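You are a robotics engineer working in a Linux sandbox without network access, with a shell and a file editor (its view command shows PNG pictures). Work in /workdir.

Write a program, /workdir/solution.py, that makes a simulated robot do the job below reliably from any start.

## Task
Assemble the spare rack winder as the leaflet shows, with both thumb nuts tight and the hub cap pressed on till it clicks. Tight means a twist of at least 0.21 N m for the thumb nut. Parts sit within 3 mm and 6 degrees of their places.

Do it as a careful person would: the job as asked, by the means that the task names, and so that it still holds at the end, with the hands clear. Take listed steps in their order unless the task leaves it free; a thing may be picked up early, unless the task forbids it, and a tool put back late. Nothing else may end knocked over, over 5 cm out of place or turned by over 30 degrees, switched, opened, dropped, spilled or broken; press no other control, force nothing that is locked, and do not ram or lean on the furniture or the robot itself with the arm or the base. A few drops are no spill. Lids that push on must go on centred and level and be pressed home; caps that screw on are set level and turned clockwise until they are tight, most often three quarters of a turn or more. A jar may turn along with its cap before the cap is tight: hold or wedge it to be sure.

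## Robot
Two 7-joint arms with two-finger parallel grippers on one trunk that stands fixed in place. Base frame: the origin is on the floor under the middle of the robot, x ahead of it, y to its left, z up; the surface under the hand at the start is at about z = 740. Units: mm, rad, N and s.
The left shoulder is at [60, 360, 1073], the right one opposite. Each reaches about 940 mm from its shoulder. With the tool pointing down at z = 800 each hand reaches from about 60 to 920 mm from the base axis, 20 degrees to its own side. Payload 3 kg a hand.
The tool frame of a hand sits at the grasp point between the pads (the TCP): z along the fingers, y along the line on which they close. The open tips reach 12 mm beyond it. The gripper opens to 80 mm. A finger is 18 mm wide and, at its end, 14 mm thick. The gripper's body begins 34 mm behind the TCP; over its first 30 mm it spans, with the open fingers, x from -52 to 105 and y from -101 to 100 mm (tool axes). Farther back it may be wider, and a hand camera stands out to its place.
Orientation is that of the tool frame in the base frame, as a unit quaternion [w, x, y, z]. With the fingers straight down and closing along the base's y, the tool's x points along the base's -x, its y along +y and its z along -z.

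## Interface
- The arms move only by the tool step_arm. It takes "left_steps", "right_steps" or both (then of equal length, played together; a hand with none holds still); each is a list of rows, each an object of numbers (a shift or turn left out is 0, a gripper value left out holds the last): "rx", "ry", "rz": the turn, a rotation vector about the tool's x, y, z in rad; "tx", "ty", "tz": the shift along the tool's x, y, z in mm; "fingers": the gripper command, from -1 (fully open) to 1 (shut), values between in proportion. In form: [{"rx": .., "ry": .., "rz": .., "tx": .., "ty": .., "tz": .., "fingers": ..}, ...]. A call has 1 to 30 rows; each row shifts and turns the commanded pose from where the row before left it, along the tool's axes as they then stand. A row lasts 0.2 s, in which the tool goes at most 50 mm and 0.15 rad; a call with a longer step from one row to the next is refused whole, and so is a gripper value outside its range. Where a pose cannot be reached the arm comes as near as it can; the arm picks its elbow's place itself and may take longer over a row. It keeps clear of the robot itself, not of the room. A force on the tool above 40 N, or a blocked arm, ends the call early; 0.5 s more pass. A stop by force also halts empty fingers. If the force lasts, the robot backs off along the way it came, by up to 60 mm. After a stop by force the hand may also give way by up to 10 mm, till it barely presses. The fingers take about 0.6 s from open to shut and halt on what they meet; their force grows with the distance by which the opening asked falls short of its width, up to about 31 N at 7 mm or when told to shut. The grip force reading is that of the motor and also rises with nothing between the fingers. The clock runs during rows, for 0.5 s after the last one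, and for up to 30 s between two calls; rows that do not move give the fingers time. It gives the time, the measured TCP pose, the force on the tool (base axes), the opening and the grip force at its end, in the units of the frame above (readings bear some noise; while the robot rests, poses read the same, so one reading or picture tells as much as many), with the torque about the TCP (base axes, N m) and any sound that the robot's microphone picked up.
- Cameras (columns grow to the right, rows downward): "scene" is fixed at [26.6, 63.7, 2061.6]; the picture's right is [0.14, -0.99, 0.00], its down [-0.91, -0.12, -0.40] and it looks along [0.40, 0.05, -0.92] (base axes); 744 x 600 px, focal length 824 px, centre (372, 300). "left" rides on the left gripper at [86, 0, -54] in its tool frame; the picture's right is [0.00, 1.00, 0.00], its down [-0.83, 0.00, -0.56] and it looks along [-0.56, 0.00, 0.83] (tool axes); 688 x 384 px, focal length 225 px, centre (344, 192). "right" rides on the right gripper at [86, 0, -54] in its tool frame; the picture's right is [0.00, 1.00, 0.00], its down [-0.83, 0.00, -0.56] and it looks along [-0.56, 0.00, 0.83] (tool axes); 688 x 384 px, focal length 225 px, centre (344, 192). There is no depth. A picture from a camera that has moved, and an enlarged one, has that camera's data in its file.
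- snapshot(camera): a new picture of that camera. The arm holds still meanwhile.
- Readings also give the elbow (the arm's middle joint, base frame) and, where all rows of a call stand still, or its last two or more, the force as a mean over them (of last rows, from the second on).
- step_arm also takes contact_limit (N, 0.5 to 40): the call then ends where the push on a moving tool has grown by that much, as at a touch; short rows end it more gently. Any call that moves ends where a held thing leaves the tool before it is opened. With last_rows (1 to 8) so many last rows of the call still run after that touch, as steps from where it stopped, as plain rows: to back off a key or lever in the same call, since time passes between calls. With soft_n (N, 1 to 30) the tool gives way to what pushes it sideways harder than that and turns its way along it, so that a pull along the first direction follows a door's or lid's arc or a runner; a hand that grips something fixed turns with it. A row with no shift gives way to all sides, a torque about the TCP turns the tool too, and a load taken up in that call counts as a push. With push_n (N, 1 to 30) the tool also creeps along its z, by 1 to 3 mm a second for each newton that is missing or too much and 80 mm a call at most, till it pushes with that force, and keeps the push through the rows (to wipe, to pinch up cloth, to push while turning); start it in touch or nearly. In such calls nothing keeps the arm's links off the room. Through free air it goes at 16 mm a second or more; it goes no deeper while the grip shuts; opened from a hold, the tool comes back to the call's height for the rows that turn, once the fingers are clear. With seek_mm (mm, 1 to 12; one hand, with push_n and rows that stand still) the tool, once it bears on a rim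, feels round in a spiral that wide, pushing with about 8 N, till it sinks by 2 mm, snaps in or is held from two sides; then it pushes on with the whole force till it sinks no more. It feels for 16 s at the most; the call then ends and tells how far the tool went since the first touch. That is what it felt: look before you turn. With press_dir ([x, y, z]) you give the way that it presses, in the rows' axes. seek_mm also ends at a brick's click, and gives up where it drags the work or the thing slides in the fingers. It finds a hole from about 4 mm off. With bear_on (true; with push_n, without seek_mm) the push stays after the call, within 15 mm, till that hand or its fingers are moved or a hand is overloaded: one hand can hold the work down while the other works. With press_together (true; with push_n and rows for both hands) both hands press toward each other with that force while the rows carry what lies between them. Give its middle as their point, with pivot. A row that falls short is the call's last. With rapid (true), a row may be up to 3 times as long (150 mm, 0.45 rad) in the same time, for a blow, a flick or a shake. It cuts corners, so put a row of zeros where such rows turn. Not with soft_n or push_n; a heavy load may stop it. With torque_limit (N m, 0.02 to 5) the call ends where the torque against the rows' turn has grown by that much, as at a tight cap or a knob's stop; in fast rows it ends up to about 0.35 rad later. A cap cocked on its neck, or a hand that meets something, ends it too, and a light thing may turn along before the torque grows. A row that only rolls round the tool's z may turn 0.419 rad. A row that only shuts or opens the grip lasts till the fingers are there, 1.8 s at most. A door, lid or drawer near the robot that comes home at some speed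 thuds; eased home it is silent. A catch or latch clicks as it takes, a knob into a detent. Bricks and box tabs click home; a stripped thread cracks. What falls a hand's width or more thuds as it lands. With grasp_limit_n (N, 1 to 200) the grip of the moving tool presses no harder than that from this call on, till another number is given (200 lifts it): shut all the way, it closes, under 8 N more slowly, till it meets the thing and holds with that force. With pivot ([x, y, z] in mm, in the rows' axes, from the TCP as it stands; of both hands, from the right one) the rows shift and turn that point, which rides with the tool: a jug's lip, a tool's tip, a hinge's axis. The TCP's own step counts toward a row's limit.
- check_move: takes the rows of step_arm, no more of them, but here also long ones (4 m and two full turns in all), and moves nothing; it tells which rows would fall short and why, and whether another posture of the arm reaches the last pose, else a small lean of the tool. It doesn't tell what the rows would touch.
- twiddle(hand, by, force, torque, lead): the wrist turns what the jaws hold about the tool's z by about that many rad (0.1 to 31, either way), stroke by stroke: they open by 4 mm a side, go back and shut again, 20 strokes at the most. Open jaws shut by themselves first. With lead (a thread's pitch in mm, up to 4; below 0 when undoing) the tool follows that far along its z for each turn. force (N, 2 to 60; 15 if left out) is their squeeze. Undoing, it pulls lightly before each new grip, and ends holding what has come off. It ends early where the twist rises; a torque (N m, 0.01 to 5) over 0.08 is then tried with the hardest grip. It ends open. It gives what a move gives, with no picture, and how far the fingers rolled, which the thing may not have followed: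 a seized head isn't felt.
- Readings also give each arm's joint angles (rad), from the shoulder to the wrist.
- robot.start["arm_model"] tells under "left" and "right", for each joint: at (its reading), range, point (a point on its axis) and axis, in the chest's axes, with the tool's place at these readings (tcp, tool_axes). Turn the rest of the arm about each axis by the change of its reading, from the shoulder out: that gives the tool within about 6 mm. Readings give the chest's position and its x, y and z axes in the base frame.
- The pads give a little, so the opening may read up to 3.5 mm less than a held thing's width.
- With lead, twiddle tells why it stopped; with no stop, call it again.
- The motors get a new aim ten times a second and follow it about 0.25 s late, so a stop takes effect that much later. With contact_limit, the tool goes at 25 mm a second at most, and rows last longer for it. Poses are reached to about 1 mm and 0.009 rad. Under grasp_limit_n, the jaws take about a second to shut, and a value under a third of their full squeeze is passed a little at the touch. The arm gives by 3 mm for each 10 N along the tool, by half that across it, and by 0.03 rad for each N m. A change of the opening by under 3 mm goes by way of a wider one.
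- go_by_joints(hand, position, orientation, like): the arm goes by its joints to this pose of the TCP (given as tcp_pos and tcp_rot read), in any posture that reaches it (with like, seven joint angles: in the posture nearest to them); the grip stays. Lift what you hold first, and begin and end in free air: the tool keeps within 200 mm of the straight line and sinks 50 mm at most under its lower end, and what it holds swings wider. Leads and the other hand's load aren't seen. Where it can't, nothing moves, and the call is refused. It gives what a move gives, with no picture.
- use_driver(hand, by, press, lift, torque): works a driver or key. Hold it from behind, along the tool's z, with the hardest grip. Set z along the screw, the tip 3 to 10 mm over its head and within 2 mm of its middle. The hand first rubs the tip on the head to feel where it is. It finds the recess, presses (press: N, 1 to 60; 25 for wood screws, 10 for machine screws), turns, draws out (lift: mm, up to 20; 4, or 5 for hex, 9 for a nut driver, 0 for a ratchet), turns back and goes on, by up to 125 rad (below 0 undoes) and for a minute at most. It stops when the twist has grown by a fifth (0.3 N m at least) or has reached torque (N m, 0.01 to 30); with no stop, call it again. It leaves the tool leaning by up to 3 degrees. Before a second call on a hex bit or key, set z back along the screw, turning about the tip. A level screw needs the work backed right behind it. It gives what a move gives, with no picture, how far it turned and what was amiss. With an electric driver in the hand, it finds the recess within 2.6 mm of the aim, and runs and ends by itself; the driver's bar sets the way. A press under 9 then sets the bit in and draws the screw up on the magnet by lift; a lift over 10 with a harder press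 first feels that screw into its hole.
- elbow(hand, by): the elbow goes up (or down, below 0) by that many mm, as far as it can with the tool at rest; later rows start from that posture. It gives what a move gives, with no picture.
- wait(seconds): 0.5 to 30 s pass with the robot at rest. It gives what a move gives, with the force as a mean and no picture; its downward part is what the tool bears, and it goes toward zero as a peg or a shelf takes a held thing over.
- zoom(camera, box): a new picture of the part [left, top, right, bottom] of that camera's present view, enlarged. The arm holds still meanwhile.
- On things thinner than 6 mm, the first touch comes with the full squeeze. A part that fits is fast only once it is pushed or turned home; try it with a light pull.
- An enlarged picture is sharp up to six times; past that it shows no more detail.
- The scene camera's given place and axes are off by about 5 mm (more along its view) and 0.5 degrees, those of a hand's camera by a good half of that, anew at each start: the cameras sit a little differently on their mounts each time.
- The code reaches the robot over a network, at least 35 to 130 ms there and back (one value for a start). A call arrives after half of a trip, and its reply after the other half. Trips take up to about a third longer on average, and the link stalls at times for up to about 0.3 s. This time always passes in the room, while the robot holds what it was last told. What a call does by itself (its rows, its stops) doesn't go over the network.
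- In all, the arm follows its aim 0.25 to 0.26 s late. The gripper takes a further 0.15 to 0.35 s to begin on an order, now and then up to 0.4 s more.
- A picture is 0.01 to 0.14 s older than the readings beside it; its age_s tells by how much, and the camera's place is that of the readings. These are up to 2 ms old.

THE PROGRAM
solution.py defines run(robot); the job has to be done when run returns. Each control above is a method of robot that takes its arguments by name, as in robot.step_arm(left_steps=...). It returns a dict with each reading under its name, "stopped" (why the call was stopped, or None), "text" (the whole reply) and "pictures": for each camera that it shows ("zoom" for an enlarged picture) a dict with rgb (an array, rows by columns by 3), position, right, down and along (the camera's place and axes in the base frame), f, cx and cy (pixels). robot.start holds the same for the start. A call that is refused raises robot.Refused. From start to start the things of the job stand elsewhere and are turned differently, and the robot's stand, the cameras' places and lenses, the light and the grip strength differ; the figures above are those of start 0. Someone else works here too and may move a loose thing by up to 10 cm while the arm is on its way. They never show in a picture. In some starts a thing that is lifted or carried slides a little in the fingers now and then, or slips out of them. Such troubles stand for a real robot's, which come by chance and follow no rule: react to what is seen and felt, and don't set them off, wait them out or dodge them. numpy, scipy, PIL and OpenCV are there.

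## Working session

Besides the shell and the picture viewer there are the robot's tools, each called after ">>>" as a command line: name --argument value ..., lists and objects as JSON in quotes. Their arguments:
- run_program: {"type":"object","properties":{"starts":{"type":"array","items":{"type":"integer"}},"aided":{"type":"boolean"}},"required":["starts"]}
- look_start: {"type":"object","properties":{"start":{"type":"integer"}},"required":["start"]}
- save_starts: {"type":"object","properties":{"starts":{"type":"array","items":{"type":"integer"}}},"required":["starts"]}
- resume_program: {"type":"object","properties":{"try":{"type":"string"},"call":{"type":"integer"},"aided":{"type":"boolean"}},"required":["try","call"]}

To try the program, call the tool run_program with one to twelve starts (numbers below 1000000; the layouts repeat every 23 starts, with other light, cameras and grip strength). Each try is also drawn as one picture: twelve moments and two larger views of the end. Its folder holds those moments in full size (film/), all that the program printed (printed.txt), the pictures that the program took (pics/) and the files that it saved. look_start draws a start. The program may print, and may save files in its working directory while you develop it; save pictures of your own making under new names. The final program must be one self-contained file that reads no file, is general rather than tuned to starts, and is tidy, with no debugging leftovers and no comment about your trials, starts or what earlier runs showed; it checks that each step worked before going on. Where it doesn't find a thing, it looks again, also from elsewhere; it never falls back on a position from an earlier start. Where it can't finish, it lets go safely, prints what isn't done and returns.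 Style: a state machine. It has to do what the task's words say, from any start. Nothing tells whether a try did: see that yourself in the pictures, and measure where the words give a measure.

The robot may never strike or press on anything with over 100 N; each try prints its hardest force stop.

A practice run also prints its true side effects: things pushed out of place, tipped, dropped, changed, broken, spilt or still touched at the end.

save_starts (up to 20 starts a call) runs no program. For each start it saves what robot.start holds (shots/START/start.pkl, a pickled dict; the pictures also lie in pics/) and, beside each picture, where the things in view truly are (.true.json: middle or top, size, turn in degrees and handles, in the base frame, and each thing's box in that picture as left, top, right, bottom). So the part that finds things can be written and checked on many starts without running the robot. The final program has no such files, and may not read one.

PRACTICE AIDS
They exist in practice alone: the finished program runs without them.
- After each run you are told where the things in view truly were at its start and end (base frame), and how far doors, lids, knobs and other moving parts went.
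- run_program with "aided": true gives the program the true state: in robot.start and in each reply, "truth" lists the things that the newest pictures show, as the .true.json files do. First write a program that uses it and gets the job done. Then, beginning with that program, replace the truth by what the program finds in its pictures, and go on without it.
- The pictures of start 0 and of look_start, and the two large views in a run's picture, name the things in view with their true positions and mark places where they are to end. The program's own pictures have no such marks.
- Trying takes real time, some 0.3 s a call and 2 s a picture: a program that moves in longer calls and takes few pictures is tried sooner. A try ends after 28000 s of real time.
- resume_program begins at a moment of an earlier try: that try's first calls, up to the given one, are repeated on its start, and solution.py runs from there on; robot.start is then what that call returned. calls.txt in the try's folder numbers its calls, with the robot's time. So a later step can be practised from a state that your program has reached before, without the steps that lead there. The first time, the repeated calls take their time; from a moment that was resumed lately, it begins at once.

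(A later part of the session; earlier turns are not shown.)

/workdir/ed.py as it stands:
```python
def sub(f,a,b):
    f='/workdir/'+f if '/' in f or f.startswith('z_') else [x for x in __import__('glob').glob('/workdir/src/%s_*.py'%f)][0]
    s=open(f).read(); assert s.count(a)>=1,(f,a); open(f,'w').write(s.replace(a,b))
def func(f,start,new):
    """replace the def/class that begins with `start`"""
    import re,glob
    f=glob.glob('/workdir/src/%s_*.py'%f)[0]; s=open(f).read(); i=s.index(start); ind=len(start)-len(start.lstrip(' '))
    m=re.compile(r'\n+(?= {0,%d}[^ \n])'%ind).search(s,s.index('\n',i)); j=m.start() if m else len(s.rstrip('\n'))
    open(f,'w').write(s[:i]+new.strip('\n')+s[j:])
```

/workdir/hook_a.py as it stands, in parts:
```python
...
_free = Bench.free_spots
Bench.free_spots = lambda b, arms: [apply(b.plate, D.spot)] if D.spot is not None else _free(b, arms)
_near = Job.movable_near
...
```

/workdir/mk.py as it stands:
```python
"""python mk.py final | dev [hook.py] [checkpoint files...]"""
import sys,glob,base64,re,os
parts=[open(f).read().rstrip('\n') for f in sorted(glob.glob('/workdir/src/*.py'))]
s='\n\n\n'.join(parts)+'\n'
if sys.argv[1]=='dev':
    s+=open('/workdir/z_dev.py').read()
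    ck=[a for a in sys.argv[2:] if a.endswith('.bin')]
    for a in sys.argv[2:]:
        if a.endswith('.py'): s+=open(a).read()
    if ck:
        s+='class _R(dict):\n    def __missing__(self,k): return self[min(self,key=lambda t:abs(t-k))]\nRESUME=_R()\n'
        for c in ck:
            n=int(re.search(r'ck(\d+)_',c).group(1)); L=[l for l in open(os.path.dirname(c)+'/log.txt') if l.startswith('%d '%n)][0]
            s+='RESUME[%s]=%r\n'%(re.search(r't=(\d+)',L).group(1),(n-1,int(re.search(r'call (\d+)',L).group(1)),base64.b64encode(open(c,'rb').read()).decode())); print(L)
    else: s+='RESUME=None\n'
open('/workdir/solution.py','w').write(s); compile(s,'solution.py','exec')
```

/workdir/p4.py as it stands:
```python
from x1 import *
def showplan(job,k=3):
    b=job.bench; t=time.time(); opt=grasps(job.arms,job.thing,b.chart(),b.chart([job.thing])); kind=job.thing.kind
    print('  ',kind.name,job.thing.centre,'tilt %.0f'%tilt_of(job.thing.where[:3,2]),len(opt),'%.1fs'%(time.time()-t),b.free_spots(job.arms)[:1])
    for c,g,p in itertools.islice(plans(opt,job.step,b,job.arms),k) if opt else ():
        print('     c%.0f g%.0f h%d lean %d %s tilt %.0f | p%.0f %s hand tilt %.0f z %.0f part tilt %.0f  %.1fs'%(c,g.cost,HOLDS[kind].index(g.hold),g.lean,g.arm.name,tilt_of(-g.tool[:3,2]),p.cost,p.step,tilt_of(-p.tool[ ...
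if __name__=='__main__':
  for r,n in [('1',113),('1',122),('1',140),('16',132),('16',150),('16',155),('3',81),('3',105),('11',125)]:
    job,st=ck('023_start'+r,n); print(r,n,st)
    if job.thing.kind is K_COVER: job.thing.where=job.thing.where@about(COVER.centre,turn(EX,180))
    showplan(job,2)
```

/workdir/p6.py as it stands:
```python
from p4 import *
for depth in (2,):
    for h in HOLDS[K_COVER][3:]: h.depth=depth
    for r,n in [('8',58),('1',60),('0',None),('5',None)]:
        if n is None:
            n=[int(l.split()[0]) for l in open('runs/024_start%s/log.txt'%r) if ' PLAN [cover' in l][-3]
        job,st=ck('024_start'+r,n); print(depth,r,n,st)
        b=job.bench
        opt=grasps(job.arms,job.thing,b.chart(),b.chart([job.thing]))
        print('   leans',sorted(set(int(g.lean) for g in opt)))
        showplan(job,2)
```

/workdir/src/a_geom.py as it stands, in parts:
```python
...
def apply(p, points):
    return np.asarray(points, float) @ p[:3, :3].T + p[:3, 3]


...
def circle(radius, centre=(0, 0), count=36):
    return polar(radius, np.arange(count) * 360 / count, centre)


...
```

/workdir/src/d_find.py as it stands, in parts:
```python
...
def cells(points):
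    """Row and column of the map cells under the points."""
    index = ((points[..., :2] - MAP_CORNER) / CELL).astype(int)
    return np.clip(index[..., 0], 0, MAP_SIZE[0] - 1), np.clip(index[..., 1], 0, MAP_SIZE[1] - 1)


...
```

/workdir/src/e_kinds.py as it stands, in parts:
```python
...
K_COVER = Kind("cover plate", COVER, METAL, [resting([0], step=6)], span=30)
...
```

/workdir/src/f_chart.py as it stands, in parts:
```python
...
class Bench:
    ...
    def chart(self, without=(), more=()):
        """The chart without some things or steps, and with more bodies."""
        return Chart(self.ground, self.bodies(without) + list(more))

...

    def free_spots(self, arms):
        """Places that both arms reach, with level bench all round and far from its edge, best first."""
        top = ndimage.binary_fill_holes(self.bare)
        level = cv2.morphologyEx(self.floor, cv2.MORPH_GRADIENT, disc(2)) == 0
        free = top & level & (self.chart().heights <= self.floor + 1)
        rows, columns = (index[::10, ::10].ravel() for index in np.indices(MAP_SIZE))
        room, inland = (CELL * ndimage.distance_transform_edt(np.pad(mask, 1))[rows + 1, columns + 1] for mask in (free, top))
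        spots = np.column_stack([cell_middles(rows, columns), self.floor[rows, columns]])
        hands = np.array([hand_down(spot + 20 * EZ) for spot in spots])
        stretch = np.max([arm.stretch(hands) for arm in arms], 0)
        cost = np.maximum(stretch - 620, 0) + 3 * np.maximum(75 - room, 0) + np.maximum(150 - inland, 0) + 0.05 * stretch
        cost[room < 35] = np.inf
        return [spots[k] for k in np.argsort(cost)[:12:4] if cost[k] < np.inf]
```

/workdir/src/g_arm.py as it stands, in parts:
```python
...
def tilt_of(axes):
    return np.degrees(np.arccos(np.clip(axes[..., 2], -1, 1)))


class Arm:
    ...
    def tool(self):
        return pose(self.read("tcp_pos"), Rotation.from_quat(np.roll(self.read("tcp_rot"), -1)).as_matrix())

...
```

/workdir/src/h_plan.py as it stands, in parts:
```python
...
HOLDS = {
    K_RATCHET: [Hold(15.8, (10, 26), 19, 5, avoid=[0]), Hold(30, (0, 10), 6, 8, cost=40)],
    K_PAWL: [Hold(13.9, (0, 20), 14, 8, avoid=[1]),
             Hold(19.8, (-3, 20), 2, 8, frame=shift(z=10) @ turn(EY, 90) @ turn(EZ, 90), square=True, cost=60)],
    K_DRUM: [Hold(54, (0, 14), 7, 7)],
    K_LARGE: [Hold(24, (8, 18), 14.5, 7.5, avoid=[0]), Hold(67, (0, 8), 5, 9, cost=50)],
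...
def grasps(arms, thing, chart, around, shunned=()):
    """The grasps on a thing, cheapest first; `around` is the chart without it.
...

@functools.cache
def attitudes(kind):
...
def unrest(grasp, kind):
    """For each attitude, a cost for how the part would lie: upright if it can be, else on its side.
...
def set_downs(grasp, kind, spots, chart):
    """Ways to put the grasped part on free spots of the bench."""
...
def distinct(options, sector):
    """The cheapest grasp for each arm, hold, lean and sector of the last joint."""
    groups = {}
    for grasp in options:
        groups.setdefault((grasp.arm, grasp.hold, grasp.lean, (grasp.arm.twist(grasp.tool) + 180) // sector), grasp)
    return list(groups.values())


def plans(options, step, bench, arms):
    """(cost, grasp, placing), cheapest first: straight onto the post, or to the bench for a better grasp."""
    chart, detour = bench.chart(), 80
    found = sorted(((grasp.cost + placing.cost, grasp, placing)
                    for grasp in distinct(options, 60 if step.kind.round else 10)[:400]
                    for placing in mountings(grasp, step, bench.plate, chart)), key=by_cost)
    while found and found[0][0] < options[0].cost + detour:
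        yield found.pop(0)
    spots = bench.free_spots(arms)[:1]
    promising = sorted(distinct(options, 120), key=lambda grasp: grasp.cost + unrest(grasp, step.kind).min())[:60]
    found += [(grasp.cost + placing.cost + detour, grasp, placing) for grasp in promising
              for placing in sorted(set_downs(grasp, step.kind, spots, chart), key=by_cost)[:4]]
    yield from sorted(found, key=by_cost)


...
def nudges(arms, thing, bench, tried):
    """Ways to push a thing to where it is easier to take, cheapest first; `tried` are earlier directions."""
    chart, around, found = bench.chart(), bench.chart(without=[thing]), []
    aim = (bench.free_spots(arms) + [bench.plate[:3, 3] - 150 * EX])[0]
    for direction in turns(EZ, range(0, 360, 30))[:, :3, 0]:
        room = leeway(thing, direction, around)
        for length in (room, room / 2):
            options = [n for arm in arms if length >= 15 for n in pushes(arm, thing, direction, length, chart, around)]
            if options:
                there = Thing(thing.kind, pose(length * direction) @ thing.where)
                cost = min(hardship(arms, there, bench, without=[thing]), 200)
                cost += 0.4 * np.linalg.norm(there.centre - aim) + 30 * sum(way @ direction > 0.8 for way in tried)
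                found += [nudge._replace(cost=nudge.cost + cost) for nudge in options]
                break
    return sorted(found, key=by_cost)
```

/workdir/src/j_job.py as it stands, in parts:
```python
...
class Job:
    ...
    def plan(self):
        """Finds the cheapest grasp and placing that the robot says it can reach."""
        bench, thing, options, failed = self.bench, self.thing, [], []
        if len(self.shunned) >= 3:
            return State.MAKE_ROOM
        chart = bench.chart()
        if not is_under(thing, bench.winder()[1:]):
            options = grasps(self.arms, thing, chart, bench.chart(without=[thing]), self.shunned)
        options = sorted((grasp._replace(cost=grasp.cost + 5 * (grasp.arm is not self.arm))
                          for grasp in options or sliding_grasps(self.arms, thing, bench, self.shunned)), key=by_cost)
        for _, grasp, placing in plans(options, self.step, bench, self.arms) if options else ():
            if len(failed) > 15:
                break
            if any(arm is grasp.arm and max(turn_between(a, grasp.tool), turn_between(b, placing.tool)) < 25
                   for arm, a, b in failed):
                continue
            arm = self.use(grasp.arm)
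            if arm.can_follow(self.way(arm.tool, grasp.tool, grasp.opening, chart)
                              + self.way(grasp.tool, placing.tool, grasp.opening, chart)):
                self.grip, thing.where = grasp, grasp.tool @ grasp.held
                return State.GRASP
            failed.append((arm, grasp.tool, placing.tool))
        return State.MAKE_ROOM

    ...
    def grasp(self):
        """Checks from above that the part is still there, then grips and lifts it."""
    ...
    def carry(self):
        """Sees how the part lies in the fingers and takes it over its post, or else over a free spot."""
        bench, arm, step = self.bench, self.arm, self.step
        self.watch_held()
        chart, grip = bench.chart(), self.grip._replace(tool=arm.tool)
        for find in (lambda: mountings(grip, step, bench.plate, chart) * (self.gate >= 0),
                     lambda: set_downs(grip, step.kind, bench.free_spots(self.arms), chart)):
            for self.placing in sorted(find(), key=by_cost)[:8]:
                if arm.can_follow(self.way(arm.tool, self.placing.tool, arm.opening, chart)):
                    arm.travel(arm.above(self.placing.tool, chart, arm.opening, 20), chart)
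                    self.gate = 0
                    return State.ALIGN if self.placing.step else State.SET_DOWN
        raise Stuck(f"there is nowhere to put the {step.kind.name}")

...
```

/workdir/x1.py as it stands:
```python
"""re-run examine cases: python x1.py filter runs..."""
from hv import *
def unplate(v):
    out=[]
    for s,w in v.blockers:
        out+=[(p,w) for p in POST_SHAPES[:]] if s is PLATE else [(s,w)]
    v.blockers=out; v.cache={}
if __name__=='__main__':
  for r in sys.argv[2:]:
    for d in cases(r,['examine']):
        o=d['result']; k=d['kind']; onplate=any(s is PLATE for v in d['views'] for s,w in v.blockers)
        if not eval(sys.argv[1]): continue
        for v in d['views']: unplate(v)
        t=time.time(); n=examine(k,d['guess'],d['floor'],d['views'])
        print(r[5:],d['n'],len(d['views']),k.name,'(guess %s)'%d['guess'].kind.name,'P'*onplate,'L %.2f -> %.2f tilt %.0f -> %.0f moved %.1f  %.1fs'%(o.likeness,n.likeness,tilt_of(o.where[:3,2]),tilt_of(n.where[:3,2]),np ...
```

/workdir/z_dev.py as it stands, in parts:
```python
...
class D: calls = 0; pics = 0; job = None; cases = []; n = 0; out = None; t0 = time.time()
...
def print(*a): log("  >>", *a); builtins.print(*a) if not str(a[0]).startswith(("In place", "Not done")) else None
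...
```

```bash
cd /workdir && export OMP_NUM_THREADS=1 && cat > p7.py <<'E'
from p4 import *
job,st=ck('024_start5',175); b=job.bench; chart=b.chart()
opt=grasps(job.arms,job.thing,chart,b.chart([job.thing]))
pr=sorted(distinct(opt,120),key=lambda g:g.cost+unrest(g,K_COVER).min())[:60]
print([(int(g.lean),HOLDS[K_COVER].index(g.hold),g.arm.name[0],int(g.cost)) for g in pr])
print(b.free_spots(job.arms))
for sp in b.free_spots(job.arms):
  for g in pr[:6]:
    P=sorted(set_downs(g,K_COVER,[sp],chart),key=by_cost)
    print(sp,g.lean,[(int(p.cost),int(tilt_of((p.tool@g.held)[:3,2]))) for p in P[:3]])
im=np.clip((chart.heights-740)*4,0,255).astype(np.uint8); im=cv2.applyColorMap(im,cv2.COLORMAP_JET)
for sp in b.free_spots(job.arms):
    r,c=cells(sp); cv2.circle(im,(int(c),int(r)),4,(255,255,255),-1)
cv2.imwrite('v/a.png',cv2.resize(im,None,fx=1.5,fy=1.5))
E
python p7.py
```

```text
[(-138, 11, 'r', 61), (-138, 5, 'l', 61), (-138, 4, 'l', 61), (-138, 3, 'l', 61), (-138, 9, 'r', 62), (-138, 10, 'r', 62), (-144, 11, 'l', 61), (-144, 10, 'l', 61), (-144, 9, 'l', 61), (-144, 8, 'l', 61), (-144, 7, 'l', 61), (-144, 6, 'l', 61), (-144, 11, 'r', 61), (-144, 5, 'l', 61), (-144, 10, 'r', 61), (-144, 4, 'l', 61), (-144, 9, 'r', 61), (-144, 3, 'l', 61), (-144, 8, 'r', 61), (-144, 7, 'r', 61), (-144, 6, 'r', 61), (-144, 5, 'r', 61), (-144, 4, 'r', 61), (-144, 3, 'r', 61), (-138, 3, 'r', 74), (180, 11, 'l', 50), (180, 11, 'r', 50), (180, 10, 'l', 50), (180, 10, 'r', 50), (180, 9, 'l', 50), (180, 9, 'r', 50), (180, 8, 'l', 50), (180, 8, 'r', 50), (180, 7, 'l', 50), (180, 7, 'r', 50), (180, 6, 'l', 50), (180, 6, 'r', 50), (180, 5, 'l', 50), (180, 5, 'r', 50), (180, 4, 'l', 50), (180, 4, 'r', 50), (180, 3, 'l', 50), (180, 3, 'r', 50), (174, 11, 'l', 56), (-174, 11, 'r', 56), (174, 10, 'l',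 56), (-174, 10, 'r', 56), (-174, 11, 'l', 56), (174, 11, 'r', 56), (174, 9, 'l', 56), (-174, 9, 'r', 56), (-174, 10, 'l', 56), (174, 10, 'r', 56), (174, 8, 'l', 56), (-174, 8, 'r', 56), (-174, 9, 'l', 56), (174, 9, 'r', 56), (174, 7, 'l', 56), (-174, 7, 'r', 56), (-174, 8, 'l', 56)]
[array([431., 121., 740.]), array([ 431., -199.,  740.]), array([ 411., -199.,  740.])]
[431. 121. 740.] -138.0 [(220, 173), (230, 167), (230, 173)]
[431. 121. 740.] -138.0 [(217, 173), (218, 173), (219, 173)]
[431. 121. 740.] -138.0 [(217, 173), (219, 173), (219, 173)]
[431. 121. 740.] -138.0 [(217, 173), (219, 173), (219, 173)]
[431. 121. 740.] -138.0 [(221, 173), (223, 173), (223, 173)]
[431. 121. 740.] -138.0 [(220, 173), (224, 173), (225, 173)]
[ 431. -199.  740.] -138.0 [(134, 78), (139, 84), (146, 78)]
[ 431. -199.  740.] -138.0 [(132, 78), (134, 78), (137, 84)]
[ 431. -199.  740.] -138.0 [(132, 78), (134, 78), (137, 84)]
[ 431. -199.  740.] -138.0 [(132, 78), (134, 78), (137, 84)]
[ 431. -199.  740.] -138.0 [(134, 78), (139, 84), (146, 78)]
[ 431. -199.  740.] -138.0 [(134, 78), (139, 84), (146, 78)]
[ 411. -199.  740.] -138.0 [(135, 78), (136, 78), (139, 78)]
[ 411. -199.  740.] -138.0 [(132, 78), (134, 78), (136, 78)]
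[ 411. -199.  740.] -138.0 [(132, 78), (134, 78), (136, 78)]
[ 411. -199.  740.] -138.0 [(132, 78), (134, 78), (137, 78)]
[ 411. -199.  740.] -138.0 [(134, 78), (135, 78), (139, 78)]
[ 411. -199.  740.] -138.0 [(135, 78), (135, 78), (139, 78)]
```

View /workdir/v/a.png

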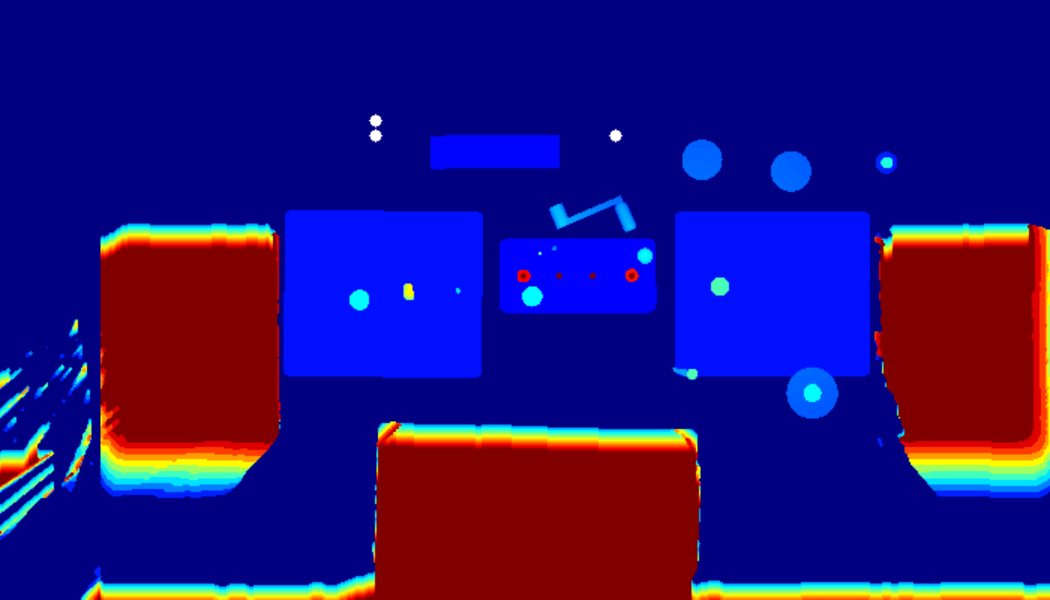

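```bash
cd /workdir && export OMP_NUM_THREADS=1 && grep -n "free_spots\|plans(" src/*.py hook_a.py && python - <<'E'
from ed import *
sub('h','''def plans(options, step, bench, arms):
    """(cost, grasp, placing), cheapest first: straight onto the post, or to the bench for a better grasp."""
    chart, detour = bench.chart(), 80
''','''def plans(arms, thing, options, step, bench):
    """(cost, grasp, placing), cheapest first: straight onto the post, or to the bench for a better grasp."""
    chart, detour = bench.chart(without=[thing]), 80
''')
sub('h','spots = bench.free_spots(arms)[:1]','spots = bench.free_spots(arms, chart)[:1]')
sub('h','bench.free_spots(arms) +','bench.free_spots(arms, chart) +')
sub('j','bench.free_spots(self.arms), chart','bench.free_spots(self.arms, chart), chart')
sub('j','plans(options, self.step, bench, self.arms)','plans(self.arms, thing, options, self.step, bench)')
sub('f','def free_spots(self, arms):','def free_spots(self, arms, chart):')
sub('f','(self.chart().heights <= self.floor + 1)','(chart.heights <= self.floor + 1)')
sub('h','@functools.cache','@functools.lru_cache(None)')
sub('./hook_a.py','lambda b, arms: [apply(b.plate, D.spot)] if D.spot is not None else _free(b, arms)','lambda b, arms, c: [apply(b.plate, D.spot)] if D.spot is not None else _free(b, arms, c)')
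sub('./p4.py','plans(opt,job.step,b,job.arms)','plans(job.arms,job.thing,opt,job.step,b)')
sub('./p4.py','b.free_spots(job.arms)[:1]','b.free_spots(job.arms,b.chart([job.thing]))[:1]')
E
python p6.py
```

```text
src/f_chart.py:148:    def free_spots(self, arms):
src/h_plan.py:275:def plans(options, step, bench, arms):
src/h_plan.py:283:    spots = bench.free_spots(arms)[:1]
src/h_plan.py:341:    aim = (bench.free_spots(arms) + [bench.plate[:3, 3] - 150 * EX])[0]
src/j_job.py:324:        for _, grasp, placing in plans(options, self.step, bench, self.arms) if options else ():
src/j_job.py:399:                     lambda: set_downs(grip, step.kind, bench.free_spots(self.arms), chart)):
hook_a.py:2:_free = Bench.free_spots
hook_a.py:3:Bench.free_spots = lambda b, arms: [apply(b.plate, D.spot)] if D.spot is not None else _free(b, arms)
2 8 58 State.PLAN
   leans [-174, -144, -138, 174, 180]
   cover plate [431.66 -84.65 743.85] tilt 180 1328 1.9s [array([431.,   1., 740.])]
     c277 g64 h5 lean -138 left tilt 42 | p132 None hand tilt 60 z 859 part tilt 78  6.9s
     c278 g64 h5 lean -138 left tilt 42 | p133 None hand tilt 60 z 859 part tilt 78  6.9s
2 1 60 State.PLAN
   leans [-30, -12, -6, 0, 6, 12, 30, 36, 42]
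   cover plate [431.46 -38.07 744.22] tilt 0 680 0.4s [array([431., -39., 740.])]
     c99 g17 h0 lean 0 left tilt 0 | p2 None hand tilt 0 z 754 part tilt 0  7.3s
     c99 g17 h0 lean 0 right tilt 0 | p2 None hand tilt 0 z 754 part tilt 0  7.3s
2 0 177 State.PLAN
   leans [-174, -168, -162, -156, -150, -144, -138, 150, 156, 162, 168, 174, 180]
   cover plate [430.97 -59.32 744.69] tilt 180 3328 1.2s [array([431., -19., 740.])]
     c272 g60 h4 lean -138 left tilt 42 | p132 None hand tilt 60 z 877 part tilt 78  5.9s
     c272 g60 h5 lean -138 left tilt 42 | p132 None hand tilt 60 z 859 part tilt 78  5.9s
2 5 175 State.PLAN
   leans [-174, -168, -150, -144, -138, 150, 168, 174, 180]
   cover plate [452.27 -39.23 744.33] tilt 180 2288 1.3s [array([431.,   1., 740.])]
     c274 g62 h3 lean -138 left tilt 42 | p132 None hand tilt 60 z 894 part tilt 78  6.6s
     c274 g62 h4 lean -138 left tilt 42 | p132 None hand tilt 60 z 877 part tilt 78  6.6s
```

```bash
cd /workdir && grep -n -B12 -A6 "40\b.*N\|F *\[.*-\?[2-9][0-9]\." runs/024_start5/log.txt | grep -n "stop" | head; grep "stop:" runs/024_start5/log.txt | cut -c1-170 | head -40; grep -n -B8 -A8 "no way" runs/024_start10/log.txt | cut -c1-220 | head -60
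```

```text
53:393:    stop: stopped in row 6 (right hand): the force on the tool passed its limit at 40 N (the readings are from after the [ 449.9 -112.   752.6] [ 0.8 -0.5 -0.7]
    stop: stopped in row 17 (right hand): the force on the tool changed by as much as was asked; the commanded pose now  [649.1  10.  766.6] [-0.6  0.3  0.8]
    stop: stopped in row 6 (right hand): the force on the tool changed by as much as was asked; the commanded pose now l [590.5 160.4 764.9] [ 0.1 -0.4  1.3]
    stop: stopped in row 6 (right hand): the force on the tool changed by as much as was asked; the commanded pose now l [451.7  40.  863.1] [0.4 0.2 1. ]
    stop: stopped in row 6 (right hand): the force on the tool changed by as much as was asked; the commanded pose now l [ 450.6 -111.3  752.8] [-0.5  0.8  0.2]
    stop: stopped in row 6 (right hand): the force on the tool changed by as much as was asked; the commanded pose now l [ 451.6 -110.5  755.2] [ 0.4 -0.4 -1.9]
    stop: stopped in row 6 (right hand): the force on the tool changed by as much as was asked; the commanded pose now l [ 449.8 -113.3  754.2] [ 0.6 -0.3  0.4]
    stop: stopped in row 6 (right hand): the force on the tool changed by as much as was asked; the commanded pose now l [ 452.5 -111.8  754.9] [-1.   0.3 -0.2]
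    stop: stopped in row 6 (right hand): the force on the tool changed by as much as was asked; the commanded pose now l [ 451.6 -111.1  752.5] [-0.2  0.6  1. ]
    stop: stopped in row 6 (right hand): the force on the tool passed its limit at 40 N (the readings are from after the [ 449.9 -112.   752.6] [ 0.8 -0.5 -0.7]
    stop: stopped in row 6 (right hand): the force on the tool changed by as much as was asked; the commanded pose now l [ 452.8 -111.9  753.8] [ 0.1  0.6 -0.7]
163-69 ADVANCE [cover plate on the sleeves] call 254 t=566 real 983
164-  >> In place: cover plate on the sleeves.
165-70 CHOOSE [thumb nut to a free spot] call 254 t=566 real 983
166-71 INSPECT [thumb nut to a free spot] call 254 t=566 real 983
167-    examine p258 thumb nut [696.8  66.3 748.7] t[ 0.  -0.2] y173.6 off 1.6 L1.04 2.4s
168-    examine p258 small gear [694.9  58.1 761.4] t95 y-169.5 off 6.7 L0.49 5.0s
169-72 PLAN [thumb nut to a free spot] call 258 t=571 real 1008
170-73 MAKE_ROOM [thumb nut to a free spot] call 258 t=571 real 1009
171:  >> make_room: there is no way to take the thumb nut
172-74 RECOVER [thumb nut to a free spot] call 258 t=571 real 1019
173-75 CHOOSE [thumb nut to a free spot] call 262 t=596 real 1033
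174-76 INSPECT [thumb nut to a free spot] call 262 t=596 real 1033
175-    examine p266 thumb nut [697.3  66.1 748.2] t[-0.3 -0.2] y173.6 off 0.7 L1.02 2.2s
176-    examine p266 small gear [693.   58.2 763.2] t97 y-167.3 off 7.5 L0.47 3.8s
177-77 PLAN [thumb nut to a free spot] call 266 t=603 real 1050
178-    grasp left c64 lean36 op43 h0 [693.  66. 764.] tilt36 tw-103 st542 [-25.   -0.7   0. ]
179-78 GRASP [thumb nut to a free spot] call 267 t=603 real 1056
```

```bash
cd /workdir && python mk.py dev hook_a.py
```

```text
(no output)
```

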